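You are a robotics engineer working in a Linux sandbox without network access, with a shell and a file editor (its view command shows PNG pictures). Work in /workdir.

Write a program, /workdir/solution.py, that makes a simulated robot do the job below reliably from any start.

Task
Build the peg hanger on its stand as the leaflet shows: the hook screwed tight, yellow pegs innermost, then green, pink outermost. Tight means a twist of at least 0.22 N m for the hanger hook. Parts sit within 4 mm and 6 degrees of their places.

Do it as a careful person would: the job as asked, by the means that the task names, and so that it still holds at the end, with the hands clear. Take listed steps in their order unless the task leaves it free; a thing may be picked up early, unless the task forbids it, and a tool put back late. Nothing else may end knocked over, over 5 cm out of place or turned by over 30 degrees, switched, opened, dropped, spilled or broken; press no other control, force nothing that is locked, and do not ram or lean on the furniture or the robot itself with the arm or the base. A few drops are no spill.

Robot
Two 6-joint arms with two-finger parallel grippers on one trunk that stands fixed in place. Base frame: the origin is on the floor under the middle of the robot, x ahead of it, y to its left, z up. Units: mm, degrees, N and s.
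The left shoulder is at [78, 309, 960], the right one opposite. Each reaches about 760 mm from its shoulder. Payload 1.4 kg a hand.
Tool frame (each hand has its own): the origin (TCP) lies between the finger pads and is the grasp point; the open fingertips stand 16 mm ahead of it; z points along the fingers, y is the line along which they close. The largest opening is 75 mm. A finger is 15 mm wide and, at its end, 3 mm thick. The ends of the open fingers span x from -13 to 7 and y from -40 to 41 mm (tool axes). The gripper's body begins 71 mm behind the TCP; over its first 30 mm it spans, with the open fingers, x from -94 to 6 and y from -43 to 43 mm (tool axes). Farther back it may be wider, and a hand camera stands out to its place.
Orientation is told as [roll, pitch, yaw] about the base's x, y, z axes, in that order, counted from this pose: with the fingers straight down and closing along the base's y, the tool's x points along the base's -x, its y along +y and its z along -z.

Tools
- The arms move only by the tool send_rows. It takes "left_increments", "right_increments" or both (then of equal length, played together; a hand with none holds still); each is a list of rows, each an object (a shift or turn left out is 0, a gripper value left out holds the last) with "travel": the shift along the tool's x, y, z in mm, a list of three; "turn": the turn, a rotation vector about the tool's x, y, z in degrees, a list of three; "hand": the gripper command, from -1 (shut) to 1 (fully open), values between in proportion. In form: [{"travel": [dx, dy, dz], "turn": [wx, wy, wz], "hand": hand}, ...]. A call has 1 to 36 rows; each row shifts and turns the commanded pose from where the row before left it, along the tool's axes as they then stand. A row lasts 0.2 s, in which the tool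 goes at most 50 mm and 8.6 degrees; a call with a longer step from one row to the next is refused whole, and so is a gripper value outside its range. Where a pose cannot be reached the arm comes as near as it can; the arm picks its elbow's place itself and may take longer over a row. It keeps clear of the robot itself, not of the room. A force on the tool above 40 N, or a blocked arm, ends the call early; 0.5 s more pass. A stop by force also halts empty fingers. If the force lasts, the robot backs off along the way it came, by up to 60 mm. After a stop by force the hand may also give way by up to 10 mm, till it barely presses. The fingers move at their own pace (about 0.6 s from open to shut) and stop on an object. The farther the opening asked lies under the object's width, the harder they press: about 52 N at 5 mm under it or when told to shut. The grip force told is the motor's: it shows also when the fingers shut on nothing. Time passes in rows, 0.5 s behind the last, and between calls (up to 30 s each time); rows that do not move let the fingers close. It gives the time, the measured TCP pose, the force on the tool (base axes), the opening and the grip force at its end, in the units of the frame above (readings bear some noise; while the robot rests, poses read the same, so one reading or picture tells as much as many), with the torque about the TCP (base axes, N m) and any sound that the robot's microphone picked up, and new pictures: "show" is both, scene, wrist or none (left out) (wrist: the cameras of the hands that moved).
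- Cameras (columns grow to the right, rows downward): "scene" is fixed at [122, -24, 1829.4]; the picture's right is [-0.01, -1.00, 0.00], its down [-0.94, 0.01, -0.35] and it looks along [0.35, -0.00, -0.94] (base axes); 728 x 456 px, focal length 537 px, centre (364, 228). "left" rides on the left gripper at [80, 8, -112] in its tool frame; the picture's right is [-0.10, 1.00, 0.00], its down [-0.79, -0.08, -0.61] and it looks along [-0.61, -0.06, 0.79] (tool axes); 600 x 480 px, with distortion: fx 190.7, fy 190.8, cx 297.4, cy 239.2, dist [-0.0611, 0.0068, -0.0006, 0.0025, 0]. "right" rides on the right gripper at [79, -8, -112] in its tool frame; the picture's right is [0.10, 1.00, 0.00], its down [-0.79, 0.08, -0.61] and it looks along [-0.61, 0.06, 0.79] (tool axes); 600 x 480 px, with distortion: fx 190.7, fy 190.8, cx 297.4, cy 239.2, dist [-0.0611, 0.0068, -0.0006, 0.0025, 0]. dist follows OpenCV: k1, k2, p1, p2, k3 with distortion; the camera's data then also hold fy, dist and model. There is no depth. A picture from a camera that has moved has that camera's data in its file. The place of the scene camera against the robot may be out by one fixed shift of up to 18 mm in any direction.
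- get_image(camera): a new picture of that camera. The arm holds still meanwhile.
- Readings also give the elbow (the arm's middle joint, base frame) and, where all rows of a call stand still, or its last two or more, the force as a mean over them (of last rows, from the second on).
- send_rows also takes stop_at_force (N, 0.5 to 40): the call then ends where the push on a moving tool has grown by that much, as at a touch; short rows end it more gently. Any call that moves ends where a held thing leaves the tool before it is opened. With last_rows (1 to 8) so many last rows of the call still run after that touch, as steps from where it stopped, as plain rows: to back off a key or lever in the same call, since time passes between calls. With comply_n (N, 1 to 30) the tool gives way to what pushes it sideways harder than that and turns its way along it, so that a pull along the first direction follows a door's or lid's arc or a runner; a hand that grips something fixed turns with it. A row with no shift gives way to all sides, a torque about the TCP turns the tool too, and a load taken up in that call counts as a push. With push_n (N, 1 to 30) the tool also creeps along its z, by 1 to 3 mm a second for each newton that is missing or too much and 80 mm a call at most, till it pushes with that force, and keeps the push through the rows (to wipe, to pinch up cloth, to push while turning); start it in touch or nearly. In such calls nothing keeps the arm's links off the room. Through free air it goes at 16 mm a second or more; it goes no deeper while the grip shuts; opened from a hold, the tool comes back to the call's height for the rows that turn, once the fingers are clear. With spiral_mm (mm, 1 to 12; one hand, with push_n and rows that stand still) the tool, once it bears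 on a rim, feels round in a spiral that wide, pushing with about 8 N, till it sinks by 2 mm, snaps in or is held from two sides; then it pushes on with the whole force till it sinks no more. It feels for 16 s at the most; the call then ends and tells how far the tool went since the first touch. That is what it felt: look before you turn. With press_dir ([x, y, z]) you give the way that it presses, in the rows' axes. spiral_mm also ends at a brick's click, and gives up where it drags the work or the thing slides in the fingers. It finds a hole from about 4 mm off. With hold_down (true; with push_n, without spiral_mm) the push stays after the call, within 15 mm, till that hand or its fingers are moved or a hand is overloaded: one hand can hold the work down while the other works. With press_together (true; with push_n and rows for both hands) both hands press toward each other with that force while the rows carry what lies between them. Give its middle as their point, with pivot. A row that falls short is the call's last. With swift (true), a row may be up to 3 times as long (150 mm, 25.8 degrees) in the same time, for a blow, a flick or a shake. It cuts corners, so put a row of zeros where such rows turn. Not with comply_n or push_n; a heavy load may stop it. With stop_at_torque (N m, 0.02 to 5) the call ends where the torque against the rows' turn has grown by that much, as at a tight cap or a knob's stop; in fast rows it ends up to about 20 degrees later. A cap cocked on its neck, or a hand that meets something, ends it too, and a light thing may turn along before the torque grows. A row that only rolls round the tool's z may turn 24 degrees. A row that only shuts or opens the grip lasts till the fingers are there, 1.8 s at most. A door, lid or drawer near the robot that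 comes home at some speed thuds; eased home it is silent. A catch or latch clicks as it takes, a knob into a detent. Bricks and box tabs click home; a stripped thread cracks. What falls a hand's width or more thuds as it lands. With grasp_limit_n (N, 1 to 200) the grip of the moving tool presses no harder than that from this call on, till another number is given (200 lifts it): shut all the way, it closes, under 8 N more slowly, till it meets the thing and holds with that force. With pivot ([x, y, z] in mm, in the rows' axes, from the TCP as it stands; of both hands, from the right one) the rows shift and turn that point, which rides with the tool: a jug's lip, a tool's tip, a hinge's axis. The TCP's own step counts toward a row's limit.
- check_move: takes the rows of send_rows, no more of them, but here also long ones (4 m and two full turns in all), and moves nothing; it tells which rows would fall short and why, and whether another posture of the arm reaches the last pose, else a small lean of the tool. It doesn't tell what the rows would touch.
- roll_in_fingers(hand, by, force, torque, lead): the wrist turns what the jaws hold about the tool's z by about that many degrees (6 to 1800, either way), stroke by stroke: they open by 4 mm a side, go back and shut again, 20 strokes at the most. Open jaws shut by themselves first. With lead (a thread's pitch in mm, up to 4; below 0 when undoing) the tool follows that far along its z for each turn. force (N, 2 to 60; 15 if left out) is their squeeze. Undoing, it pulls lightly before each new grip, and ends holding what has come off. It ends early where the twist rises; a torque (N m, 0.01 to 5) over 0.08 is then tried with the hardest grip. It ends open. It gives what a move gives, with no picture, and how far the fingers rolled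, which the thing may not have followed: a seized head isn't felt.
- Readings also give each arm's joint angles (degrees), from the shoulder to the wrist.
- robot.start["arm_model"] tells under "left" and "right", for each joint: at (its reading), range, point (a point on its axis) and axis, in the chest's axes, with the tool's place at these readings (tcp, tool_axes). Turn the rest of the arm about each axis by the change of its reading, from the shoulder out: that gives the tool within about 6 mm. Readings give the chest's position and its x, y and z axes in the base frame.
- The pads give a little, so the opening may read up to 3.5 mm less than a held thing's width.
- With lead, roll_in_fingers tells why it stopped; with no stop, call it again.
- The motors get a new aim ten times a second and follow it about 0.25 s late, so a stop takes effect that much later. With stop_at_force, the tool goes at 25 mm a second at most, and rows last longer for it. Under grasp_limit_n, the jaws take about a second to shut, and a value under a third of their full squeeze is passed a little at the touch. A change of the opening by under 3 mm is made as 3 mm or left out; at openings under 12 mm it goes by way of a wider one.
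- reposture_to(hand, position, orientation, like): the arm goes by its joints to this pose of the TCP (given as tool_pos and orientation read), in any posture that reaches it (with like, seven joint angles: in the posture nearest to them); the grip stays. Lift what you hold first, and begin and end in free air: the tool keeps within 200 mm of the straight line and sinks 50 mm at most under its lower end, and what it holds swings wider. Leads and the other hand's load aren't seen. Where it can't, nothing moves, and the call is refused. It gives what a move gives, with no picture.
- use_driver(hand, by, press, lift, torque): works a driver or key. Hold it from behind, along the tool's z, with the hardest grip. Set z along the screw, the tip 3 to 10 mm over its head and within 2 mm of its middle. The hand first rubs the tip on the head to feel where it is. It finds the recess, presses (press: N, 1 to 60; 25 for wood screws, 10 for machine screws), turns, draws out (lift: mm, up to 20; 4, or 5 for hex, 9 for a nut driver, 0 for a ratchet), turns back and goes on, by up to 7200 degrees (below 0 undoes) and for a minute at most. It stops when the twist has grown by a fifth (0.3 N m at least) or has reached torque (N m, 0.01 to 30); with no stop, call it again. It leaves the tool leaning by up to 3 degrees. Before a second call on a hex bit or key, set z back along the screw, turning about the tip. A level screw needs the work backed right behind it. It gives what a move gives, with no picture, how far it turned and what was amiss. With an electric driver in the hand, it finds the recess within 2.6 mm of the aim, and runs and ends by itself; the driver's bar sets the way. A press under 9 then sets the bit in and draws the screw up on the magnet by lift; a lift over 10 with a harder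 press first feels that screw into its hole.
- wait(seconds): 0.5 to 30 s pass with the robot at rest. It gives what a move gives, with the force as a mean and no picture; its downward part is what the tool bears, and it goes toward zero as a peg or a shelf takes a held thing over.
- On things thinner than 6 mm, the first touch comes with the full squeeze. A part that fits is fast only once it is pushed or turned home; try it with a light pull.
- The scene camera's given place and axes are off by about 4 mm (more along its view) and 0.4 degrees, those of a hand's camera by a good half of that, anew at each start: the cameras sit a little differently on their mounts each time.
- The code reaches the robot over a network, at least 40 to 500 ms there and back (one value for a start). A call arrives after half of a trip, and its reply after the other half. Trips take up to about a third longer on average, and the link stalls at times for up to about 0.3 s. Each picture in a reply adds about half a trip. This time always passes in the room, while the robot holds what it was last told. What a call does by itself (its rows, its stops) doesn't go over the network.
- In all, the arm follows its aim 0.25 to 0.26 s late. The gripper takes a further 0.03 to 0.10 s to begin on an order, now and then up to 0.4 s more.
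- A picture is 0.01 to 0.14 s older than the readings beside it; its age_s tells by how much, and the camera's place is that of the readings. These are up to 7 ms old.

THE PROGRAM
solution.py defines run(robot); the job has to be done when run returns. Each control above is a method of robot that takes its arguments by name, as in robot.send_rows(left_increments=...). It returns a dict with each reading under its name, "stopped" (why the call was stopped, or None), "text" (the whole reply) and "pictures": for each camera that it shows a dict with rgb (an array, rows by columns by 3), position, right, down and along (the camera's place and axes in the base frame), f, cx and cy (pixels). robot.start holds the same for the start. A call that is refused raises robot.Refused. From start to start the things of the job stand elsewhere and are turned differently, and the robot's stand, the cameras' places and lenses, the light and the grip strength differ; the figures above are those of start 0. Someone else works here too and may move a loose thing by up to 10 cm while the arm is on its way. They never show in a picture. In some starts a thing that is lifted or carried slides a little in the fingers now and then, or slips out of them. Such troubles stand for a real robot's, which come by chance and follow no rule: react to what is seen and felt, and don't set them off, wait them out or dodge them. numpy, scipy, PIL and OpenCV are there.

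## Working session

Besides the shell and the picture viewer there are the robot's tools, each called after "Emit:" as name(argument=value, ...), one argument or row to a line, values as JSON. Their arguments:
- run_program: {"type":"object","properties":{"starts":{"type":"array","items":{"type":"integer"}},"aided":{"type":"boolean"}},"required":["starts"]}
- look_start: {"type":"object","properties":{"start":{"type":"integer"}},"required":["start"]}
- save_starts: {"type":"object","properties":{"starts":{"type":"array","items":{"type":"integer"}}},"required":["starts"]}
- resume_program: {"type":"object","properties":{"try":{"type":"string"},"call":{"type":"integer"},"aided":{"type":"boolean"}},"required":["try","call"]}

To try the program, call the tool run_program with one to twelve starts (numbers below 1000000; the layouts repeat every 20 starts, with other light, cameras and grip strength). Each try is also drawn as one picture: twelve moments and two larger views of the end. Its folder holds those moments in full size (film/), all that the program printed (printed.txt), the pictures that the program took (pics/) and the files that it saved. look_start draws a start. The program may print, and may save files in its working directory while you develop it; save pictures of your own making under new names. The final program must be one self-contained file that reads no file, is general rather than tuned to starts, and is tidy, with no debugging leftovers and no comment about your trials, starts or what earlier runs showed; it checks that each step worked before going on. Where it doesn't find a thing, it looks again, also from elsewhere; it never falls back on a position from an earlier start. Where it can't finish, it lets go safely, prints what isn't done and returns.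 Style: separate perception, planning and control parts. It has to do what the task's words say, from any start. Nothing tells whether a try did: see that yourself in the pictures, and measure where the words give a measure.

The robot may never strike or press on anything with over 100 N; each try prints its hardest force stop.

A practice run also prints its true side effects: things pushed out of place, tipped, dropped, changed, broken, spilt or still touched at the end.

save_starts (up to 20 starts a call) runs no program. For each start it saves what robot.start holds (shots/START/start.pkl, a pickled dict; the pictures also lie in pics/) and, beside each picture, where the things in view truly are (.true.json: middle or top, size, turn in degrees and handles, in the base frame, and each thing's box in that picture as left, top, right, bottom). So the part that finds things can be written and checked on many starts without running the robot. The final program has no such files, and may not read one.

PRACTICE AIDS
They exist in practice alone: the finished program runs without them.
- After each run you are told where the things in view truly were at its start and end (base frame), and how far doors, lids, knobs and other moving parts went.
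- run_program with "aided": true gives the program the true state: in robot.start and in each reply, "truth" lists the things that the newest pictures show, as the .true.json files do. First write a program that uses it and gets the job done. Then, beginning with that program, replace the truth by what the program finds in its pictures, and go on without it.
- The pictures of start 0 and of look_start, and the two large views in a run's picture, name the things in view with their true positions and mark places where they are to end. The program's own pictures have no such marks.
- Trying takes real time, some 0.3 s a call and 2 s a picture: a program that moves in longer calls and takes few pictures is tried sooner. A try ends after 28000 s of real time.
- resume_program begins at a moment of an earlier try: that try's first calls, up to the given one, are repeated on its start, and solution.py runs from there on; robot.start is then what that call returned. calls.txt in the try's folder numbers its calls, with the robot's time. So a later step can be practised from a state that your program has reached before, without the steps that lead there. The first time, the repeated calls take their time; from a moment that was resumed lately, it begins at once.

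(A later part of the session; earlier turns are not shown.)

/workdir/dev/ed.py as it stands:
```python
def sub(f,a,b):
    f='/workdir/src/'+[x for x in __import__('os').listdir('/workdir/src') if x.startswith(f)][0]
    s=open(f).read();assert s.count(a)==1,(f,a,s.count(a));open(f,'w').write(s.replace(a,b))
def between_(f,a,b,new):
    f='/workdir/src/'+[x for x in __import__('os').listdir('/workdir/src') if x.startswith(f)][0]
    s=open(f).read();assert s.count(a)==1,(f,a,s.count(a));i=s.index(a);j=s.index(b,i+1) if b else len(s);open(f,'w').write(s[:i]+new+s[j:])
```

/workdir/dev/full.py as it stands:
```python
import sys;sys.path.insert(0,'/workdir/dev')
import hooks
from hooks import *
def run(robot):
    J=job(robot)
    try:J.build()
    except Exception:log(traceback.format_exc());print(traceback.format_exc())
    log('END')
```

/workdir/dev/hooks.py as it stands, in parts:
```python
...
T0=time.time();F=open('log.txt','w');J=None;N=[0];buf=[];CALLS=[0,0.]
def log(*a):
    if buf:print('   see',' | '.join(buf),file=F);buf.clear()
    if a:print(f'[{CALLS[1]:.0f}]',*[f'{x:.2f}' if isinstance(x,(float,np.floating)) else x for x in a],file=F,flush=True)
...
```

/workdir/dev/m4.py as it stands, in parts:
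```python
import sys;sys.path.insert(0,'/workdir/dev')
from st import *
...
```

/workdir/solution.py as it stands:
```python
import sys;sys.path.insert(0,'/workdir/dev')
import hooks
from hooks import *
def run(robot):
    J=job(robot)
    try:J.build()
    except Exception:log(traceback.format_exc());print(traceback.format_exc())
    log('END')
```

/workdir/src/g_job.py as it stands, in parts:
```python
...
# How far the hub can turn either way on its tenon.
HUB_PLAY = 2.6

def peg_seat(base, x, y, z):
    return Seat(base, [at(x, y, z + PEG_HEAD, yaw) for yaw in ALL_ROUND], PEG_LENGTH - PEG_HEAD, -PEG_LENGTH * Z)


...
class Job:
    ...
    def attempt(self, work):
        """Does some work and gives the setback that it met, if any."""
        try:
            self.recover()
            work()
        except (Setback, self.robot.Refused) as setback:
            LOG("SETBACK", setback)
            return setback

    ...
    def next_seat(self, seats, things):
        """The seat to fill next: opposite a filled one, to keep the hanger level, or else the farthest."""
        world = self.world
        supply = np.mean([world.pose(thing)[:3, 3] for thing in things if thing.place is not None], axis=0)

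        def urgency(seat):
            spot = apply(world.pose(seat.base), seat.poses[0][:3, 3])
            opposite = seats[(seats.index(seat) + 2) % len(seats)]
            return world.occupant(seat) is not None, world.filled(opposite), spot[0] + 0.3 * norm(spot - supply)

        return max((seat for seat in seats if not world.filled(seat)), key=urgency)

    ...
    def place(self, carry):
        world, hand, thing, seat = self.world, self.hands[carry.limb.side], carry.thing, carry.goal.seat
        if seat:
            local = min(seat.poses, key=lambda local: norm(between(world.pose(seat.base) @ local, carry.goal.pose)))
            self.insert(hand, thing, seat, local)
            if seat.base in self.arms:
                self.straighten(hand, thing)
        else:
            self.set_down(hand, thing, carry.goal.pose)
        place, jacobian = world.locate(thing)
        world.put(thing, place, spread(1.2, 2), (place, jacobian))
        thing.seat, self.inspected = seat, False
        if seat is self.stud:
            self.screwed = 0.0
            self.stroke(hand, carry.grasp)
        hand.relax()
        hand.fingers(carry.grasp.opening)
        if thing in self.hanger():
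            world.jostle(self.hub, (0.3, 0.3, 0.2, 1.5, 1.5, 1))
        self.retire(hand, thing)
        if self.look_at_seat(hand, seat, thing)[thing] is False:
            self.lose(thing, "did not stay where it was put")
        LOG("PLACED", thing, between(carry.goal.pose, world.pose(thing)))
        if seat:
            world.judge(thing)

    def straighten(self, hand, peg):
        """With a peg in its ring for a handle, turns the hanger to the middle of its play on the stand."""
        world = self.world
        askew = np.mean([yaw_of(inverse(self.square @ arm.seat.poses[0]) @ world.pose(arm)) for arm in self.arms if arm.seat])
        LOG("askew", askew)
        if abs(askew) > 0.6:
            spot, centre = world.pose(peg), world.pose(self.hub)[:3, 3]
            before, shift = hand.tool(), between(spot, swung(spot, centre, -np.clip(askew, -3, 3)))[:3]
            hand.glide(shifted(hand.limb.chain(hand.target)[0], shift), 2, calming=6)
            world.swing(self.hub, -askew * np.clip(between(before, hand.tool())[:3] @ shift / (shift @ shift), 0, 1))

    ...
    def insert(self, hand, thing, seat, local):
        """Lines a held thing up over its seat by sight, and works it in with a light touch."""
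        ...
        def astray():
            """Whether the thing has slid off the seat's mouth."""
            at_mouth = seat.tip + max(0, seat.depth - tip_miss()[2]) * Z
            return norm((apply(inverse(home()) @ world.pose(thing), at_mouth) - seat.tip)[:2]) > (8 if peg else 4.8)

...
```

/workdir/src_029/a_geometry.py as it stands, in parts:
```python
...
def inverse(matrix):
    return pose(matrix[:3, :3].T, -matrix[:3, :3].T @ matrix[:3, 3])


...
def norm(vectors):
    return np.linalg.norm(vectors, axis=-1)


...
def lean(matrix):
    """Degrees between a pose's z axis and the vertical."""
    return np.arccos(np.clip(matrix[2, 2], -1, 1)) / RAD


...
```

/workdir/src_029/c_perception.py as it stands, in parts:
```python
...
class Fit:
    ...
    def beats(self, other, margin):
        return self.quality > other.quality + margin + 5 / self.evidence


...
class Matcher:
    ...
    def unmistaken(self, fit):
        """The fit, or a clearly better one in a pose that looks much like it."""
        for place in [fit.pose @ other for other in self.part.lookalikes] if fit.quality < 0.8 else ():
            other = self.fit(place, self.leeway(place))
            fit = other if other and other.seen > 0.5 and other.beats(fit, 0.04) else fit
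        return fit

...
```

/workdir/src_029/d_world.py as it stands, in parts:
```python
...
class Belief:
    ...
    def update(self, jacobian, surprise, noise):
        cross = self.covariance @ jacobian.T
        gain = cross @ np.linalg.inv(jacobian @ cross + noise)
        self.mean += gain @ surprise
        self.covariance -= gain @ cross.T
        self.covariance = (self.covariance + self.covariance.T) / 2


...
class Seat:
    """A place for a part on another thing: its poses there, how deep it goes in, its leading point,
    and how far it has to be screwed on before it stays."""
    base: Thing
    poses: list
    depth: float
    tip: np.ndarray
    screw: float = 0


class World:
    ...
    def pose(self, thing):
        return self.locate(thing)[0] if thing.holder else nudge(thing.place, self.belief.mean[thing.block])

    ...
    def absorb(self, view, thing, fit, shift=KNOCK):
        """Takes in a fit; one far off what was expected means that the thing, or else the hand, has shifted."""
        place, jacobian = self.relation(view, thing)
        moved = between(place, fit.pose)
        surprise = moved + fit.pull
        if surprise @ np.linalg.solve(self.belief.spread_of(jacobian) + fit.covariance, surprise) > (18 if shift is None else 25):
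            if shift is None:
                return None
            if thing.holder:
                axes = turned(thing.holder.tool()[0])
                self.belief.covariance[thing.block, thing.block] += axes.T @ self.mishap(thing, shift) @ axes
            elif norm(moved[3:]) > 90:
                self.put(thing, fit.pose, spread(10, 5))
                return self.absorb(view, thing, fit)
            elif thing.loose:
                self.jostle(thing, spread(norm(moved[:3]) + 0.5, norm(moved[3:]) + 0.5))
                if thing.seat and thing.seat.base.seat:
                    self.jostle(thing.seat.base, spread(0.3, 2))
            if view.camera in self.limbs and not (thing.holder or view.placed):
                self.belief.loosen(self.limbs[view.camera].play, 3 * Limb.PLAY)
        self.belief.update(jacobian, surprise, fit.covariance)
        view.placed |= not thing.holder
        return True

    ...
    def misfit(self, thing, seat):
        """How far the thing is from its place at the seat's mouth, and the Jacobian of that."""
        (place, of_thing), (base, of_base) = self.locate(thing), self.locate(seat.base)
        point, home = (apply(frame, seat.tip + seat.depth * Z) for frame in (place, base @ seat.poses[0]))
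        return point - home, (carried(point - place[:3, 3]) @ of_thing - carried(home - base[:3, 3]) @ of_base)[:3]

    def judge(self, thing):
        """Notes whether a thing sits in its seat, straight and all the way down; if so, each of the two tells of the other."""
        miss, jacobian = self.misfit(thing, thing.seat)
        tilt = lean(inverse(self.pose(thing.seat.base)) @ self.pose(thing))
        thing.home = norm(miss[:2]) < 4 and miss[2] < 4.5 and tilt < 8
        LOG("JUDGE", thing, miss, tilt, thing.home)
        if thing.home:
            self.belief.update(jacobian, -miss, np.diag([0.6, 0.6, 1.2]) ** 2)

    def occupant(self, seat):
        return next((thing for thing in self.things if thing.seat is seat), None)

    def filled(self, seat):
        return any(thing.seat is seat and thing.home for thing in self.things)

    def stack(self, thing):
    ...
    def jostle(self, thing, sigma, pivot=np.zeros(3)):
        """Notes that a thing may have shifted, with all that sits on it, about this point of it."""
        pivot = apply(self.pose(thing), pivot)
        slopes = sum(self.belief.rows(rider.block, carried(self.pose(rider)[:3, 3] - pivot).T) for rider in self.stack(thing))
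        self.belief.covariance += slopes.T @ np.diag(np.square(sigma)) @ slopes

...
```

View /workdir/v/a.png

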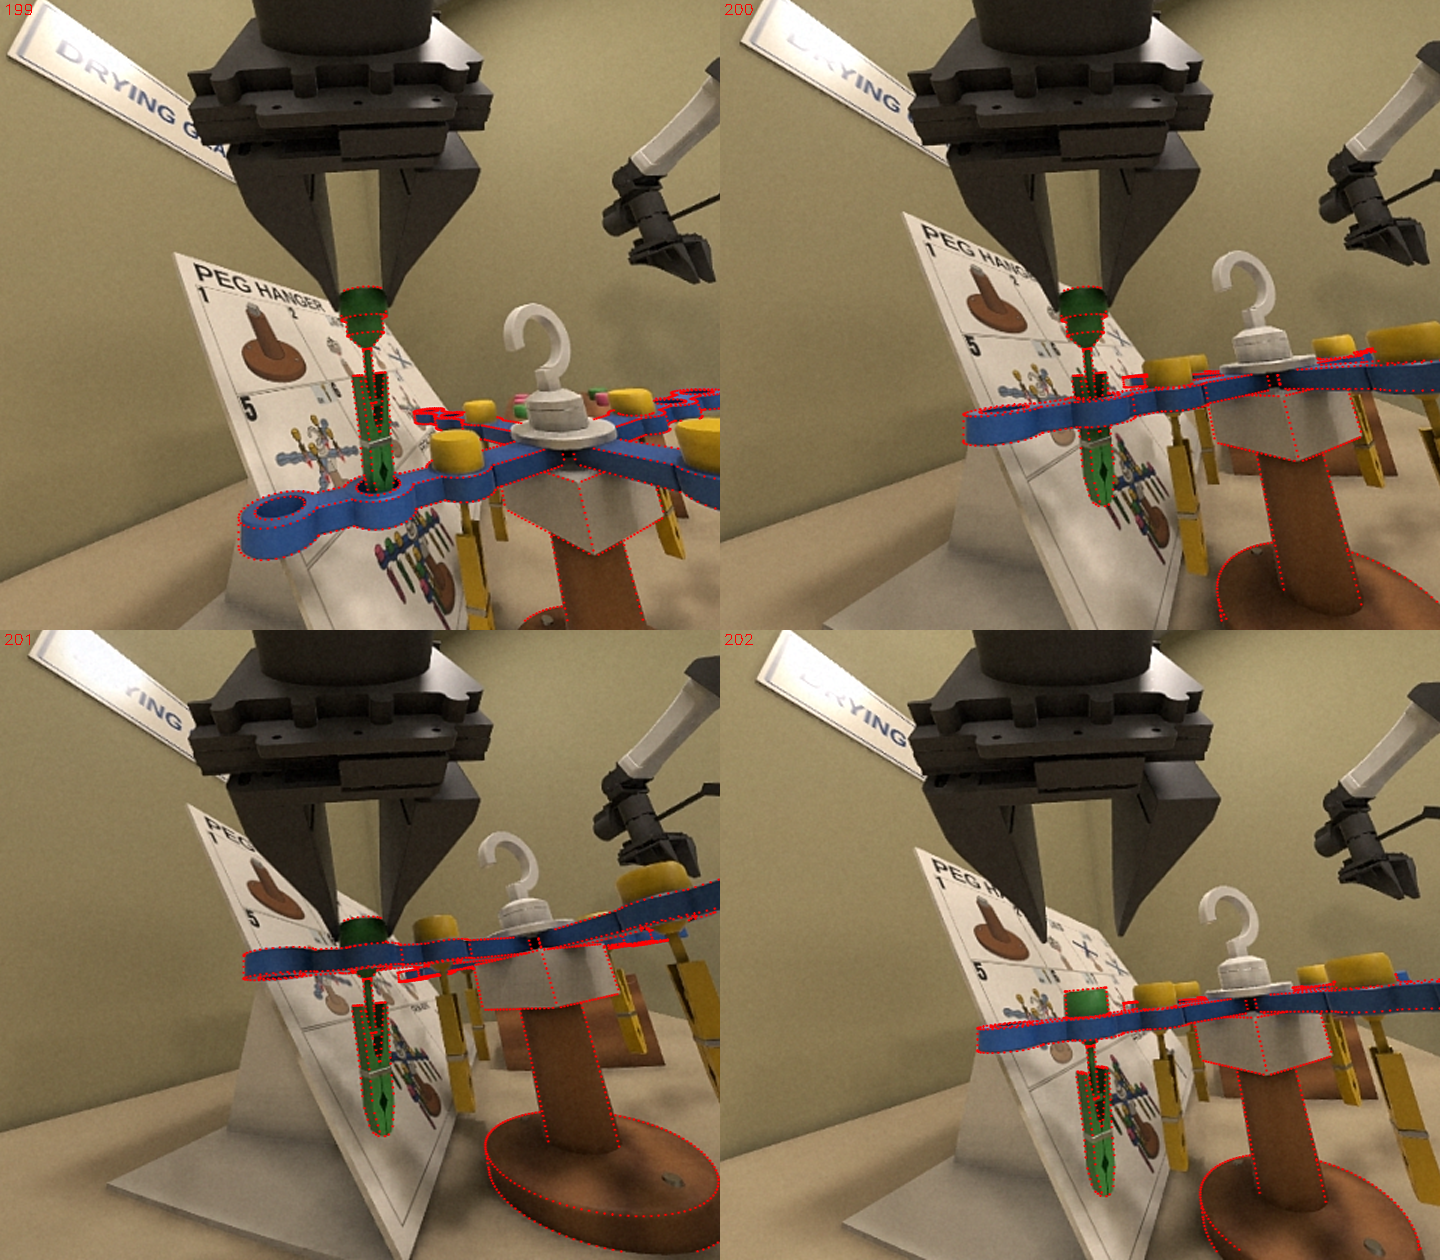

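```bash
cd /workdir && cat dev/ed.py && python3 - <<'E'
import sys;sys.path.insert(0,'/workdir/dev')
from ed import *
sub('c_',"""            fit = other if other and other.seen > 0.5 and other.beats(fit, 0.04) else fit
""","""            if other and other.seen > 0.5 and other.evidence > 0.7 * fit.evidence and other.beats(fit, 0.04):
                fit = other
""")
sub('d_',"""            if shift is None:
                return None
            if thing.holder:""","""            if shift is None or thing.home and fit.evidence < 60:
                return None
            if thing.holder:""")
between_('d_','    def judge(self, thing):','    def occupant(self, seat):','''    def judge(self, thing):
        """Notes whether a thing sits in its seat, straight and all the way down."""
        miss = self.misfit(thing, thing.seat)[0]
        tilt = lean(inverse(self.pose(thing.seat.base)) @ self.pose(thing))
        thing.home = norm(miss[:2]) < thing.seat.doubt and miss[2] < 4.5 and tilt < 8
        LOG("JUDGE", thing, miss, tilt, thing.home)
        if thing.home:
            self.tie(thing, thing.seat, 1.2)

    def tie(self, thing, seat, lift):
        """Takes in that a thing is in this seat, if perhaps so far up in it: each of the two then tells of the other."""
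        miss, jacobian = self.misfit(thing, seat)
        self.belief.update(jacobian, -miss, np.diag([0.6, 0.6, lift]) ** 2)

''')
sub('d_','''    """A place for a part on another thing: its poses there, how deep it goes in, its leading point,
    and how far it has to be screwed on before it stays."""''','''    """A place for a part on another thing: its poses there, how deep it goes in, its leading point,
    how far aside it may seem when it is in, and how far it has to be screwed on before it stays."""''')
sub('d_',"""    screw: float = 0
""","""    doubt: float = 4.0
    screw: float = 0.0
""")
sub('g_',"PEG_LENGTH - PEG_HEAD, -PEG_LENGTH * Z)","PEG_LENGTH - PEG_HEAD, -PEG_LENGTH * Z, doubt=8)")
sub('g_',"HUB_PLAY = 2.6","HUB_PLAY = 1.9")
sub('g_',"self.straighten(hand, thing)","self.straighten(hand, thing, seat)")
sub('g_',"def straighten(self, hand, peg):","def straighten(self, hand, peg, ring):")
sub('g_',"""        world = self.world
        askew = np.mean""","""        world = self.world
        world.jostle(self.hub, (0, 0, 0, 0, 0, 2))
        LOG("tie", world.misfit(peg, ring)[0])
        world.tie(peg, ring, 3)
        askew = np.mean""")
sub('g_',"(8 if peg else 4.8)","seat.doubt + 0.8")
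sub('g_','''        """Does some work and gives the setback that it met, if any."""''','''        """Does some work and gives the setback that it met, if any; a refused call or a failed sum counts as one."""''')
sub('g_',"except (Setback, self.robot.Refused) as setback:\n            LOG(\"SETBACK\", setback)","except Exception as setback:\n            LOG(\"SETBACK\", setback)")
E
grep -n "judge\|def tie" -A1 src/d_world.py | head -30; sed -i 's/^def log(\*a):$/def log(*a):\n    if a and a[0]=="SETBACK" and not isinstance(a[1],Setback):a=a+(traceback.format_exc(),)/' dev/hooks.py; head -9 dev/hooks.py; python3 dev/build.py /tmp/s.py
```

```text
def sub(f,a,b):
    f='/workdir/src/'+[x for x in __import__('os').listdir('/workdir/src') if x.startswith(f)][0]
    s=open(f).read();assert s.count(a)==1,(f,a,s.count(a));open(f,'w').write(s.replace(a,b))
def between_(f,a,b,new):
    f='/workdir/src/'+[x for x in __import__('os').listdir('/workdir/src') if x.startswith(f)][0]
    s=open(f).read();assert s.count(a)==1,(f,a,s.count(a));i=s.index(a);j=s.index(b,i+1) if b else len(s);open(f,'w').write(s[:i]+new+s[j:])
331:    def judge(self, thing):
332-        """Notes whether a thing sits in its seat, straight and all the way down."""
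--
340:    def tie(self, thing, seat, lift):
341-        """Takes in that a thing is in this seat, if perhaps so far up in it: each of the two then tells of the other."""
--
368:                return self.judge(thing)
369-            self.forget(thing)
"""development logging"""
import lib,time,pickle,traceback
from lib import *
T0=time.time();F=open('log.txt','w');J=None;N=[0];buf=[];CALLS=[0,0.]
def log(*a):
    if a and a[0]=="SETBACK" and not isinstance(a[1],Setback):a=a+(traceback.format_exc(),)
    if buf:print('   see',' | '.join(buf),file=F);buf.clear()
    if a:print(f'[{CALLS[1]:.0f}]',*[f'{x:.2f}' if isinstance(x,(float,np.floating)) else x for x in a],file=F,flush=True)
def trace(view,thing,fit,place,expected):
/tmp/s.py 2271 lines; longest 138
```

```bash
cd /workdir && rm -rf src_030 && cp -r src src_030 && cp dev/full.py solution.py
```

```text
(no output)
```

Emit:
run_program(
  starts=[103,84,85,87,88,89,90,91,93,94,95,96],
)

```text
start 103: the program ran to its end; ended at 2775 s after 909 calls; force stops 0; side effects: none; picture: runs/030_start103/film.png
truly, at the start (base frame, mm): hanger hub middle [666.0, 200.0, 765.0], turned -71.0 degrees; hanger arm middle [395.0, 251.0, 761.0], turned -81.0 degrees; hanger arm middle [444.0, 259.0, 761.0], turned -81.0 degrees; hanger arm middle [494.0, 266.0, 761.0], turned -81.0 degrees; hanger arm middle [543.0, 274.0, 761.0], turned -81.0 degrees; hanging peg middle [510.0, -369.0, 797.0], turned -90.0 degrees; hanging peg middle [460.0, -231.0, 797.0], turned -90.0 degrees; hanging peg middle [460.0, -369.0, 797.0], turned -90.0 degrees; hanging peg middle [560.0, -369.0, 797.0], turned -90.0 degrees; hanging peg middle [460.0, -323.0, 797.0], turned -90.0 degrees; hanging peg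 middle [510.0, -277.0, 797.0], turned -90.0 degrees; hanging peg middle [560.0, -231.0, 797.0], turned -90.0 degrees; hanging peg middle [510.0, -231.0, 797.0], turned -90.0 degrees; hanging peg middle [560.0, -277.0, 797.0], turned -90.0 degrees; hanging peg middle [560.0, -323.0, 797.0], turned -90.0 degrees; hanging peg middle [460.0, -277.0, 797.0], turned -90.0 degrees
truly, at the end (base frame, mm): hanger hub middle [535.0, 0.0, 850.0], turned -136.0 degrees; hanger arm middle [474.0, 63.0, 848.0], turned 134.0 degrees; hanger arm middle [599.0, 61.0, 848.0], turned 44.0 degrees; hanger arm middle [595.0, -64.0, 848.0], turned -47.0 degrees; hanger arm middle [471.0, -60.0, 848.0], turned -137.0 degrees; hanging peg middle [581.0, -50.0, 830.0], turned -101.0 degrees; hanging peg middle [585.0, 47.0, 830.0], turned -95.0 degrees; hanging peg middle [486.0, -47.0, 830.0], turned -89.0 degrees; hanging peg middle [487.0, 49.0, 830.0], turned -119.0 degrees; hanging peg middle [456.0, -73.0, 830.0], turned -87.0 degrees; hanging peg middle [609.0, -79.0, 830.0], turned -122.0 degrees; hanging peg middle [460.0, 78.0, 830.0], turned -78.0 degrees; hanging peg middle [614.0, 75.0, 830.0], turned -136.0 degrees; hanging peg middle [432.0, 106.0, 830.0], turned -64.0 degrees; hanging peg middle [635.0, -109.0, 830.0], turned -107.0 degrees; hanging peg middle [642.0, 102.0, 830.0], turned -107.0 degrees

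start 84: the program ran to its end; ended at 3175 s after 986 calls; force stops 0; side effects: none; picture: runs/030_start84/film.png
truly, at the start (base frame, mm): hanger hub middle [689.0, 192.0, 765.0], turned -118.0 degrees; hanger arm middle [410.0, 333.0, 761.0], turned -123.0 degrees; hanger arm middle [452.0, 305.0, 761.0], turned -123.0 degrees; hanger arm middle [494.0, 278.0, 761.0], turned -123.0 degrees; hanger arm middle [535.0, 251.0, 761.0], turned -123.0 degrees; hanging peg middle [510.0, -369.0, 797.0], turned -90.0 degrees; hanging peg middle [460.0, -231.0, 797.0], turned -90.0 degrees; hanging peg middle [460.0, -369.0, 797.0], turned -90.0 degrees; hanging peg middle [560.0, -369.0, 797.0], turned -90.0 degrees; hanging peg middle [460.0, -323.0, 797.0], turned -90.0 degrees; hanging peg middle [510.0, -277.0, 797.0], turned -90.0 degrees; hanging peg middle [560.0, -231.0, 797.0], turned -90.0 degrees; hanging peg middle [510.0, -231.0, 797.0], turned -90.0 degrees; hanging peg middle [560.0, -277.0, 797.0], turned -90.0 degrees; hanging peg middle [560.0, -323.0, 797.0], turned -90.0 degrees; hanging peg middle [460.0, -277.0, 797.0], turned -90.0 degrees
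truly, at the end (base frame, mm): hanger hub middle [582.0, 250.0, 787.0], turned -93.0 degrees; hanger arm middle [669.0, 249.0, 785.0], turned -1.0 degrees; hanger arm middle [577.0, 163.0, 785.0], turned -93.0 degrees; hanger arm middle [579.0, 338.0, 785.0], turned 93.0 degrees; hanger arm middle [494.0, 255.0, 785.0], turned 177.0 degrees; hanging peg middle [650.0, 234.0, 780.0], turned -22.0 degrees; hanging peg middle [592.0, 324.0, 781.0], turned -24.0 degrees; hanging peg middle [567.0, 172.0, 780.0], turned -107.0 degrees; hanging peg middle [523.0, 243.0, 780.0], turned -44.0 degrees; hanging peg middle [585.0, 131.0, 780.0], turned 45.0 degrees; hanging peg middle [689.0, 234.0, 780.0], turned 50.0 degrees; hanging peg middle [464.0, 266.0, 781.0], turned -87.0 degrees; hanging peg middle [588.0, 369.0, 780.0], turned -40.0 degrees; hanging peg middle [545.0, -114.0, 749.0], turned 157.0 degrees; hanging peg middle [582.0, -160.0, 748.0], turned 44.0 degrees; hanging peg middle [574.0, 411.0, 781.0], turned -18.0 degrees
Cannot hang the pink pegs: the arm did not get there.
Not done: hang the pink pegs
Not done: check the hanger

start 85: the program ran to its end; ended at 2029 s after 758 calls; force stops 0; side effects: none; picture: runs/030_start85/film.png
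truly, at the start (base frame, mm): hanger hub middle [651.0, 237.0, 765.0], turned -115.0 degrees; hanger arm middle [398.0, 186.0, 761.0], turned -54.0 degrees; hanger arm middle [438.0, 216.0, 761.0], turned -54.0 degrees; hanger arm middle [479.0, 245.0, 761.0], turned -54.0 degrees; hanger arm middle [519.0, 275.0, 761.0], turned -54.0 degrees; hanging peg middle [510.0, -369.0, 797.0], turned -90.0 degrees; hanging peg middle [460.0, -231.0, 797.0], turned -90.0 degrees; hanging peg middle [460.0, -369.0, 797.0], turned -90.0 degrees; hanging peg middle [560.0, -369.0, 797.0], turned -90.0 degrees; hanging peg middle [460.0, -323.0, 797.0], turned -90.0 degrees; hanging peg middle [510.0, -277.0, 797.0], turned -90.0 degrees; hanging peg middle [560.0, -231.0, 797.0], turned -90.0 degrees; hanging peg middle [510.0, -231.0, 797.0], turned -90.0 degrees; hanging peg middle [560.0, -277.0, 797.0], turned -90.0 degrees; hanging peg middle [560.0, -323.0, 797.0], turned -90.0 degrees; hanging peg middle [460.0, -277.0, 797.0], turned -90.0 degrees
truly, at the end (base frame, mm): hanger hub middle [535.0, 0.0, 850.0], turned -134.0 degrees; hanger arm middle [597.0, 63.0, 848.0], turned 46.0 degrees; hanger arm middle [472.0, 61.0, 848.0], turned 136.0 degrees; hanger arm middle [474.0, -63.0, 848.0], turned -134.0 degrees; hanger arm middle [598.0, -62.0, 848.0], turned -45.0 degrees; hanging peg middle [583.0, -47.0, 830.0], turned -84.0 degrees; hanging peg middle [583.0, 49.0, 830.0], turned -93.0 degrees; hanging peg middle [486.0, 48.0, 830.0], turned -76.0 degrees; hanging peg middle [488.0, -49.0, 830.0], turned -123.0 degrees; hanging peg middle [460.0, -77.0, 830.0], turned -136.0 degrees; hanging peg middle [457.0, 75.0, 830.0], turned -105.0 degrees; hanging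 peg middle [612.0, -76.0, 830.0], turned -134.0 degrees; hanging peg middle [611.0, 77.0, 830.0], turned -137.0 degrees; hanging peg middle [433.0, -106.0, 830.0], turned -120.0 degrees; hanging peg middle [428.0, 103.0, 830.0], turned -58.0 degrees; hanging peg middle [637.0, 106.0, 831.0], turned -103.0 degrees

start 87: the program ran to its end; ended at 2399 s after 792 calls; force stops 0; side effects: none; picture: runs/030_start87/film.png
truly, at the start (base frame, mm): hanger hub middle [668.0, 192.0, 765.0], turned -52.0 degrees; hanger arm middle [408.0, 336.0, 761.0], turned -118.0 degrees; hanger arm middle [452.0, 312.0, 761.0], turned -118.0 degrees; hanger arm middle [496.0, 288.0, 761.0], turned -118.0 degrees; hanger arm middle [540.0, 265.0, 761.0], turned -118.0 degrees; hanging peg middle [510.0, -369.0, 797.0], turned -90.0 degrees; hanging peg middle [460.0, -231.0, 797.0], turned -90.0 degrees; hanging peg middle [460.0, -369.0, 797.0], turned -90.0 degrees; hanging peg middle [560.0, -369.0, 797.0], turned -90.0 degrees; hanging peg middle [460.0, -323.0, 797.0], turned -90.0 degrees; hanging peg middle [510.0, -277.0, 797.0], turned -90.0 degrees; hanging peg middle [560.0, -231.0, 797.0], turned -90.0 degrees; hanging peg middle [510.0, -231.0, 797.0], turned -90.0 degrees; hanging peg middle [560.0, -277.0, 797.0], turned -90.0 degrees; hanging peg middle [560.0, -323.0, 797.0], turned -90.0 degrees; hanging peg middle [460.0, -277.0, 797.0], turned -90.0 degrees
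truly, at the end (base frame, mm): hanger hub middle [535.0, 0.0, 850.0], turned -134.0 degrees; hanger arm middle [474.0, -63.0, 848.0], turned -134.0 degrees; hanger arm middle [597.0, -62.0, 848.0], turned -45.0 degrees; hanger arm middle [596.0, 63.0, 848.0], turned 46.0 degrees; hanger arm middle [472.0, 61.0, 848.0], turned 136.0 degrees; hanging peg middle [583.0, -48.0, 830.0], turned -90.0 degrees; hanging peg middle [583.0, 49.0, 830.0], turned -85.0 degrees; hanging peg middle [487.0, -49.0, 830.0], turned -90.0 degrees; hanging peg middle [486.0, 47.0, 830.0], turned -55.0 degrees; hanging peg middle [459.0, -78.0, 830.0], turned -57.0 degrees; hanging peg middle [457.0, 75.0, 830.0], turned -106.0 degrees; hanging peg middle [611.0, -77.0, 830.0], turned -117.0 degrees; hanging peg middle [610.0, 77.0, 830.0], turned -138.0 degrees; hanging peg middle [428.0, 104.0, 830.0], turned -62.0 degrees; hanging peg middle [432.0, -105.0, 830.0], turned -118.0 degrees; hanging peg middle [638.0, 106.0, 830.0], turned -88.0 degrees

start 88: the program ran to its end; ended at 2175 s after 783 calls; force stops 0; side effects: none; picture: runs/030_start88/film.png
truly, at the start (base frame, mm): hanger hub middle [698.0, 226.0, 765.0], turned -108.0 degrees; hanger arm middle [379.0, 240.0, 761.0], turned -67.0 degrees; hanger arm middle [425.0, 260.0, 761.0], turned -67.0 degrees; hanger arm middle [471.0, 279.0, 761.0], turned -67.0 degrees; hanger arm middle [517.0, 299.0, 761.0], turned -67.0 degrees; hanging peg middle [510.0, -369.0, 797.0], turned -90.0 degrees; hanging peg middle [460.0, -231.0, 797.0], turned -90.0 degrees; hanging peg middle [460.0, -369.0, 797.0], turned -90.0 degrees; hanging peg middle [560.0, -369.0, 797.0], turned -90.0 degrees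; hanging peg middle [460.0, -323.0, 797.0], turned -90.0 degrees; hanging peg middle [510.0, -277.0, 797.0], turned -90.0 degrees; hanging peg middle [560.0, -231.0, 797.0], turned -90.0 degrees; hanging peg middle [510.0, -231.0, 797.0], turned -90.0 degrees; hanging peg middle [560.0, -277.0, 797.0], turned -90.0 degrees; hanging peg middle [560.0, -323.0, 797.0], turned -90.0 degrees; hanging peg middle [460.0, -277.0, 797.0], turned -90.0 degrees
truly, at the end (base frame, mm): hanger hub middle [535.0, 0.0, 850.0], turned -133.0 degrees; hanger arm middle [475.0, -64.0, 848.0], turned -134.0 degrees; hanger arm middle [593.0, 66.0, 848.0], turned 49.0 degrees; hanger arm middle [470.0, 58.0, 848.0], turned 139.0 degrees; hanger arm middle [599.0, -61.0, 848.0], turned -44.0 degrees; hanging peg middle [585.0, -47.0, 830.0], turned -76.0 degrees; hanging peg middle [579.0, 51.0, 830.0], turned -89.0 degrees; hanging peg middle [487.0, -50.0, 830.0], turned -87.0 degrees; hanging peg middle [485.0, 45.0, 830.0], turned -59.0 degrees; hanging peg middle [460.0, -78.0, 830.0], turned -123.0 degrees; hanging peg middle [455.0, 71.0, 830.0], turned -74.0 degrees; hanging peg middle [613.0, -74.0, 830.0], turned -59.0 degrees; hanging peg middle [606.0, 82.0, 830.0], turned -101.0 degrees; hanging peg middle [425.0, 98.0, 830.0], turned -103.0 degrees; hanging peg middle [643.0, -102.0, 830.0], turned -104.0 degrees; hanging peg middle [632.0, 112.0, 830.0], turned -87.0 degrees

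start 89: the program ran to its end; ended at 2170 s after 783 calls; force stops 0; side effects: none; picture: runs/030_start89/film.png
truly, at the start (base frame, mm): hanger hub middle [718.0, 238.0, 765.0], turned -112.0 degrees; hanger arm middle [402.0, 309.0, 761.0], turned -117.0 degrees; hanger arm middle [446.0, 286.0, 761.0], turned -117.0 degrees; hanger arm middle [491.0, 263.0, 761.0], turned -117.0 degrees; hanger arm middle [535.0, 240.0, 761.0], turned -117.0 degrees; hanging peg middle [510.0, -369.0, 797.0], turned -90.0 degrees; hanging peg middle [460.0, -231.0, 797.0], turned -90.0 degrees; hanging peg middle [460.0, -369.0, 797.0], turned -90.0 degrees; hanging peg middle [560.0, -369.0, 797.0], turned -90.0 degrees; hanging peg middle [460.0, -323.0, 797.0], turned -90.0 degrees; hanging peg middle [510.0, -277.0, 797.0], turned -90.0 degrees; hanging peg middle [560.0, -231.0, 797.0], turned -90.0 degrees; hanging peg middle [510.0, -231.0, 797.0], turned -90.0 degrees; hanging peg middle [560.0, -277.0, 797.0], turned -90.0 degrees; hanging peg middle [560.0, -323.0, 797.0], turned -90.0 degrees; hanging peg middle [460.0, -277.0, 797.0], turned -90.0 degrees
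truly, at the end (base frame, mm): hanger hub middle [535.0, 0.0, 850.0], turned -134.0 degrees; hanger arm middle [597.0, -62.0, 848.0], turned -45.0 degrees; hanger arm middle [473.0, -63.0, 848.0], turned -134.0 degrees; hanger arm middle [597.0, 63.0, 848.0], turned 46.0 degrees; hanger arm middle [472.0, 61.0, 848.0], turned 136.0 degrees; hanging peg middle [583.0, -48.0, 830.0], turned -93.0 degrees; hanging peg middle [583.0, 49.0, 830.0], turned -88.0 degrees; hanging peg middle [487.0, -49.0, 830.0], turned -86.0 degrees; hanging peg middle [486.0, 48.0, 830.0], turned -103.0 degrees; hanging peg middle [459.0, -77.0, 830.0], turned -88.0 degrees; hanging peg middle [457.0, 76.0, 830.0], turned -92.0 degrees; hanging peg middle [612.0, -76.0, 830.0], turned -106.0 degrees; hanging peg middle [611.0, 77.0, 830.0], turned -105.0 degrees; hanging peg middle [639.0, -105.0, 830.0], turned -122.0 degrees; hanging peg middle [431.0, -105.0, 830.0], turned -135.0 degrees; hanging peg middle [639.0, 106.0, 830.0], turned -86.0 degrees

start 90: the program ran to its end; ended at 1997 s after 740 calls; force stops 0; side effects: none; picture: runs/030_start90/film.png
truly, at the start (base frame, mm): hanger hub middle [536.0, 104.0, 765.0], turned -84.0 degrees; hanger arm middle [394.0, 306.0, 761.0], turned -85.0 degrees; hanger arm middle [444.0, 310.0, 761.0], turned -85.0 degrees; hanger arm middle [493.0, 314.0, 761.0], turned -85.0 degrees; hanger arm middle [543.0, 318.0, 761.0], turned -85.0 degrees; hanging peg middle [510.0, -369.0, 797.0], turned -90.0 degrees; hanging peg middle [460.0, -231.0, 797.0], turned -90.0 degrees; hanging peg middle [460.0, -369.0, 797.0], turned -90.0 degrees; hanging peg middle [560.0, -369.0, 797.0], turned -90.0 degrees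; hanging peg middle [460.0, -323.0, 797.0], turned -90.0 degrees; hanging peg middle [510.0, -277.0, 797.0], turned -90.0 degrees; hanging peg middle [560.0, -231.0, 797.0], turned -90.0 degrees; hanging peg middle [510.0, -231.0, 797.0], turned -90.0 degrees; hanging peg middle [560.0, -277.0, 797.0], turned -90.0 degrees; hanging peg middle [560.0, -323.0, 797.0], turned -90.0 degrees; hanging peg middle [460.0, -277.0, 797.0], turned -90.0 degrees
truly, at the end (base frame, mm): hanger hub middle [535.0, 0.0, 850.0], turned -135.0 degrees; hanger arm middle [597.0, 62.0, 848.0], turned 45.0 degrees; hanger arm middle [472.0, -62.0, 848.0], turned -135.0 degrees; hanger arm middle [472.0, 62.0, 848.0], turned 135.0 degrees; hanger arm middle [596.0, -63.0, 848.0], turned -45.0 degrees; hanging peg middle [582.0, -48.0, 830.0], turned -73.0 degrees; hanging peg middle [584.0, 48.0, 830.0], turned -92.0 degrees; hanging peg middle [486.0, 49.0, 830.0], turned -74.0 degrees; hanging peg middle [486.0, -48.0, 830.0], turned -103.0 degrees; hanging peg middle [611.0, -77.0, 830.0], turned 0.0 degrees; hanging peg middle [458.0, -76.0, 830.0], turned -137.0 degrees; hanging peg middle [458.0, 76.0, 830.0], turned -105.0 degrees; hanging peg middle [611.0, 77.0, 830.0], turned -120.0 degrees; hanging peg middle [430.0, 104.0, 830.0], turned -120.0 degrees; hanging peg middle [639.0, -105.0, 830.0], turned -105.0 degrees; hanging peg middle [639.0, 105.0, 830.0], turned -104.0 degrees

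start 91: the program ran to its end; ended at 2273 s after 805 calls; force stops 0; side effects: none; picture: runs/030_start91/film.png
truly, at the start (base frame, mm): hanger hub middle [596.0, 220.0, 765.0], turned -91.0 degrees; hanger arm middle [361.0, 341.0, 761.0], turned -93.0 degrees; hanger arm middle [411.0, 339.0, 761.0], turned -93.0 degrees; hanger arm middle [461.0, 337.0, 761.0], turned -93.0 degrees; hanger arm middle [511.0, 334.0, 761.0], turned -93.0 degrees; hanging peg middle [510.0, -369.0, 797.0], turned -90.0 degrees; hanging peg middle [460.0, -231.0, 797.0], turned -90.0 degrees; hanging peg middle [460.0, -369.0, 797.0], turned -90.0 degrees; hanging peg middle [560.0, -369.0, 797.0], turned -90.0 degrees; hanging peg middle [460.0, -323.0, 797.0], turned -90.0 degrees; hanging peg middle [510.0, -277.0, 797.0], turned -90.0 degrees; hanging peg middle [560.0, -231.0, 797.0], turned -90.0 degrees; hanging peg middle [510.0, -231.0, 797.0], turned -90.0 degrees; hanging peg middle [560.0, -277.0, 797.0], turned -90.0 degrees; hanging peg middle [560.0, -323.0, 797.0], turned -90.0 degrees; hanging peg middle [460.0, -277.0, 797.0], turned -90.0 degrees
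truly, at the end (base frame, mm): hanger hub middle [535.0, 0.0, 850.0], turned -134.0 degrees; hanger arm middle [472.0, 61.0, 848.0], turned 136.0 degrees; hanger arm middle [597.0, 63.0, 848.0], turned 46.0 degrees; hanger arm middle [474.0, -63.0, 848.0], turned -134.0 degrees; hanger arm middle [598.0, -62.0, 848.0], turned -44.0 degrees; hanging peg middle [584.0, -48.0, 830.0], turned -79.0 degrees; hanging peg middle [583.0, 48.0, 830.0], turned -91.0 degrees; hanging peg middle [486.0, 47.0, 830.0], turned -75.0 degrees; hanging peg middle [488.0, -49.0, 830.0], turned -75.0 degrees; hanging peg middle [460.0, -77.0, 830.0], turned -42.0 degrees; hanging peg middle [612.0, -76.0, 830.0], turned -14.0 degrees; hanging peg middle [457.0, 75.0, 830.0], turned -76.0 degrees; hanging peg middle [611.0, 77.0, 830.0], turned -106.0 degrees; hanging peg middle [431.0, -106.0, 830.0], turned -107.0 degrees; hanging peg middle [642.0, -103.0, 830.0], turned -93.0 degrees; hanging peg middle [639.0, 106.0, 830.0], turned -104.0 degrees

start 93: the program ran to its end; ended at 1935 s after 704 calls; force stops 0; side effects: none; picture: runs/030_start93/film.png
truly, at the start (base frame, mm): hanger hub middle [691.0, 239.0, 765.0], turned -93.0 degrees; hanger arm middle [400.0, 203.0, 761.0], turned -74.0 degrees; hanger arm middle [448.0, 217.0, 761.0], turned -74.0 degrees; hanger arm middle [496.0, 231.0, 761.0], turned -74.0 degrees; hanger arm middle [544.0, 245.0, 761.0], turned -74.0 degrees; hanging peg middle [510.0, -369.0, 797.0], turned -90.0 degrees; hanging peg middle [460.0, -231.0, 797.0], turned -90.0 degrees; hanging peg middle [460.0, -369.0, 797.0], turned -90.0 degrees; hanging peg middle [560.0, -369.0, 797.0], turned -90.0 degrees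; hanging peg middle [460.0, -323.0, 797.0], turned -90.0 degrees; hanging peg middle [510.0, -277.0, 797.0], turned -90.0 degrees; hanging peg middle [560.0, -231.0, 797.0], turned -90.0 degrees; hanging peg middle [510.0, -231.0, 797.0], turned -90.0 degrees; hanging peg middle [560.0, -277.0, 797.0], turned -90.0 degrees; hanging peg middle [560.0, -323.0, 797.0], turned -90.0 degrees; hanging peg middle [460.0, -277.0, 797.0], turned -90.0 degrees
truly, at the end (base frame, mm): hanger hub middle [535.0, 0.0, 850.0], turned -135.0 degrees; hanger arm middle [472.0, -62.0, 848.0], turned -135.0 degrees; hanger arm middle [597.0, 62.0, 848.0], turned 45.0 degrees; hanger arm middle [596.0, -63.0, 848.0], turned -45.0 degrees; hanger arm middle [472.0, 62.0, 848.0], turned 135.0 degrees; hanging peg middle [582.0, -49.0, 830.0], turned -87.0 degrees; hanging peg middle [583.0, 48.0, 830.0], turned -90.0 degrees; hanging peg middle [487.0, -48.0, 830.0], turned -92.0 degrees; hanging peg middle [486.0, 48.0, 830.0], turned -103.0 degrees; hanging peg middle [457.0, -76.0, 830.0], turned -131.0 degrees; hanging peg middle [610.0, -77.0, 830.0], turned 4.0 degrees; hanging peg middle [458.0, 76.0, 830.0], turned -93.0 degrees; hanging peg middle [611.0, 76.0, 830.0], turned -138.0 degrees; hanging peg middle [429.0, 104.0, 830.0], turned -75.0 degrees; hanging peg middle [638.0, -105.0, 830.0], turned -75.0 degrees; hanging peg middle [640.0, 105.0, 830.0], turned -105.0 degrees

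start 94: the program ran to its end; ended at 2293 s after 794 calls; force stops 0; side effects: none; picture: runs/030_start94/film.png
truly, at the start (base frame, mm): hanger hub middle [695.0, 260.0, 765.0], turned -82.0 degrees; hanger arm middle [384.0, 160.0, 761.0], turned -67.0 degrees; hanger arm middle [430.0, 180.0, 761.0], turned -67.0 degrees; hanger arm middle [477.0, 199.0, 761.0], turned -67.0 degrees; hanger arm middle [523.0, 218.0, 761.0], turned -67.0 degrees; hanging peg middle [510.0, -369.0, 797.0], turned -90.0 degrees; hanging peg middle [460.0, -231.0, 797.0], turned -90.0 degrees; hanging peg middle [460.0, -369.0, 797.0], turned -90.0 degrees; hanging peg middle [560.0, -369.0, 797.0], turned -90.0 degrees; hanging peg middle [460.0, -323.0, 797.0], turned -90.0 degrees; hanging peg middle [510.0, -277.0, 797.0], turned -90.0 degrees; hanging peg middle [560.0, -231.0, 797.0], turned -90.0 degrees; hanging peg middle [510.0, -231.0, 797.0], turned -90.0 degrees; hanging peg middle [560.0, -277.0, 797.0], turned -90.0 degrees; hanging peg middle [560.0, -323.0, 797.0], turned -90.0 degrees; hanging peg middle [460.0, -277.0, 797.0], turned -90.0 degrees
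truly, at the end (base frame, mm): hanger hub middle [535.0, 0.0, 850.0], turned -135.0 degrees; hanger arm middle [472.0, -62.0, 848.0], turned -135.0 degrees; hanger arm middle [597.0, 62.0, 848.0], turned 45.0 degrees; hanger arm middle [596.0, -63.0, 848.0], turned -46.0 degrees; hanger arm middle [472.0, 62.0, 848.0], turned 135.0 degrees; hanging peg middle [487.0, 48.0, 830.0], turned -1.0 degrees; hanging peg middle [584.0, 47.0, 830.0], turned -88.0 degrees; hanging peg middle [486.0, -48.0, 830.0], turned -70.0 degrees; hanging peg middle [582.0, -50.0, 830.0], turned -85.0 degrees; hanging peg middle [458.0, -77.0, 830.0], turned -29.0 degrees; hanging peg middle [458.0, 77.0, 830.0], turned -15.0 degrees; hanging peg middle [609.0, -78.0, 830.0], turned -105.0 degrees; hanging peg middle [612.0, 76.0, 830.0], turned -105.0 degrees; hanging peg middle [429.0, -104.0, 830.0], turned -102.0 degrees; hanging peg middle [429.0, 104.0, 830.0], turned -105.0 degrees; hanging peg middle [640.0, 105.0, 830.0], turned -92.0 degrees

start 95: the program ran to its end; ended at 2447 s after 781 calls; force stops 0; side effects: none; picture: runs/030_start95/film.png
truly, at the start (base frame, mm): hanger hub middle [660.0, 101.0, 765.0], turned -94.0 degrees; hanger arm middle [416.0, 307.0, 761.0], turned -103.0 degrees; hanger arm middle [465.0, 295.0, 761.0], turned -103.0 degrees; hanger arm middle [514.0, 284.0, 761.0], turned -103.0 degrees; hanger arm middle [562.0, 273.0, 761.0], turned -103.0 degrees; hanging peg middle [510.0, -369.0, 797.0], turned -90.0 degrees; hanging peg middle [460.0, -231.0, 797.0], turned -90.0 degrees; hanging peg middle [460.0, -369.0, 797.0], turned -90.0 degrees; hanging peg middle [560.0, -369.0, 797.0], turned -90.0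 degrees; hanging peg middle [460.0, -323.0, 797.0], turned -90.0 degrees; hanging peg middle [510.0, -277.0, 797.0], turned -90.0 degrees; hanging peg middle [560.0, -231.0, 797.0], turned -90.0 degrees; hanging peg middle [510.0, -231.0, 797.0], turned -90.0 degrees; hanging peg middle [560.0, -277.0, 797.0], turned -90.0 degrees; hanging peg middle [560.0, -323.0, 797.0], turned -90.0 degrees; hanging peg middle [460.0, -277.0, 797.0], turned -90.0 degrees
truly, at the end (base frame, mm): hanger hub middle [535.0, 0.0, 850.0], turned -135.0 degrees; hanger arm middle [597.0, 62.0, 848.0], turned 45.0 degrees; hanger arm middle [472.0, 61.0, 848.0], turned 136.0 degrees; hanger arm middle [597.0, -63.0, 848.0], turned -46.0 degrees; hanger arm middle [473.0, -63.0, 848.0], turned -135.0 degrees; hanging peg middle [583.0, -49.0, 830.0], turned -45.0 degrees; hanging peg middle [583.0, 48.0, 830.0], turned -95.0 degrees; hanging peg middle [486.0, 47.0, 830.0], turned -74.0 degrees; hanging peg middle [486.0, -48.0, 830.0], turned -121.0 degrees; hanging peg middle [458.0, -76.0, 830.0], turned -31.0 degrees; hanging peg middle [610.0, -77.0, 830.0], turned -151.0 degrees; hanging peg middle [457.0, 75.0, 830.0], turned -73.0 degrees; hanging peg middle [611.0, 76.0, 830.0], turned -107.0 degrees; hanging peg middle [431.0, -105.0, 830.0], turned -137.0 degrees; hanging peg middle [429.0, 103.0, 830.0], turned -89.0 degrees; hanging peg middle [640.0, 105.0, 830.0], turned -91.0 degrees

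start 96: the program ran to its end; ended at 2326 s after 793 calls; force stops 0; side effects: none; picture: runs/030_start96/film.png
truly, at the start (base frame, mm): hanger hub middle [549.0, 135.0, 765.0], turned -90.0 degrees; hanger arm middle [404.0, 348.0, 761.0], turned -110.0 degrees; hanger arm middle [451.0, 331.0, 761.0], turned -110.0 degrees; hanger arm middle [499.0, 315.0, 761.0], turned -110.0 degrees; hanger arm middle [546.0, 298.0, 761.0], turned -110.0 degrees; hanging peg middle [510.0, -369.0, 797.0], turned -90.0 degrees; hanging peg middle [460.0, -231.0, 797.0], turned -90.0 degrees; hanging peg middle [460.0, -369.0, 797.0], turned -90.0 degrees; hanging peg middle [560.0, -369.0, 797.0], turned -90.0 degrees; hanging peg middle [460.0, -323.0, 797.0], turned -90.0 degrees; hanging peg middle [510.0, -277.0, 797.0], turned -90.0 degrees; hanging peg middle [560.0, -231.0, 797.0], turned -90.0 degrees; hanging peg middle [510.0, -231.0, 797.0], turned -90.0 degrees; hanging peg middle [560.0, -277.0, 797.0], turned -90.0 degrees; hanging peg middle [560.0, -323.0, 797.0], turned -90.0 degrees; hanging peg middle [460.0, -277.0, 797.0], turned -90.0 degrees
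truly, at the end (base frame, mm): hanger hub middle [535.0, 0.0, 850.0], turned -135.0 degrees; hanger arm middle [594.0, -65.0, 848.0], turned -48.0 degrees; hanger arm middle [472.0, -62.0, 848.0], turned -135.0 degrees; hanger arm middle [472.0, 62.0, 848.0], turned 135.0 degrees; hanger arm middle [598.0, 61.0, 848.0], turned 44.0 degrees; hanging peg middle [580.0, -50.0, 830.0], turned -94.0 degrees; hanging peg middle [584.0, 47.0, 830.0], turned -90.0 degrees; hanging peg middle [486.0, -48.0, 830.0], turned -90.0 degrees; hanging peg middle [486.0, 48.0, 830.0], turned -58.0 degrees; hanging peg middle [457.0, -76.0, 830.0], turned -17.0 degrees; hanging peg middle [458.0, 77.0, 830.0], turned 17.0 degrees; hanging peg middle [607.0, -80.0, 830.0], turned -109.0 degrees; hanging peg middle [612.0, 75.0, 830.0], turned -121.0 degrees; hanging peg middle [429.0, 105.0, 830.0], turned -92.0 degrees; hanging peg middle [633.0, -110.0, 830.0], turned -122.0 degrees; hanging peg middle [641.0, 103.0, 830.0], turned -91.0 degrees
```

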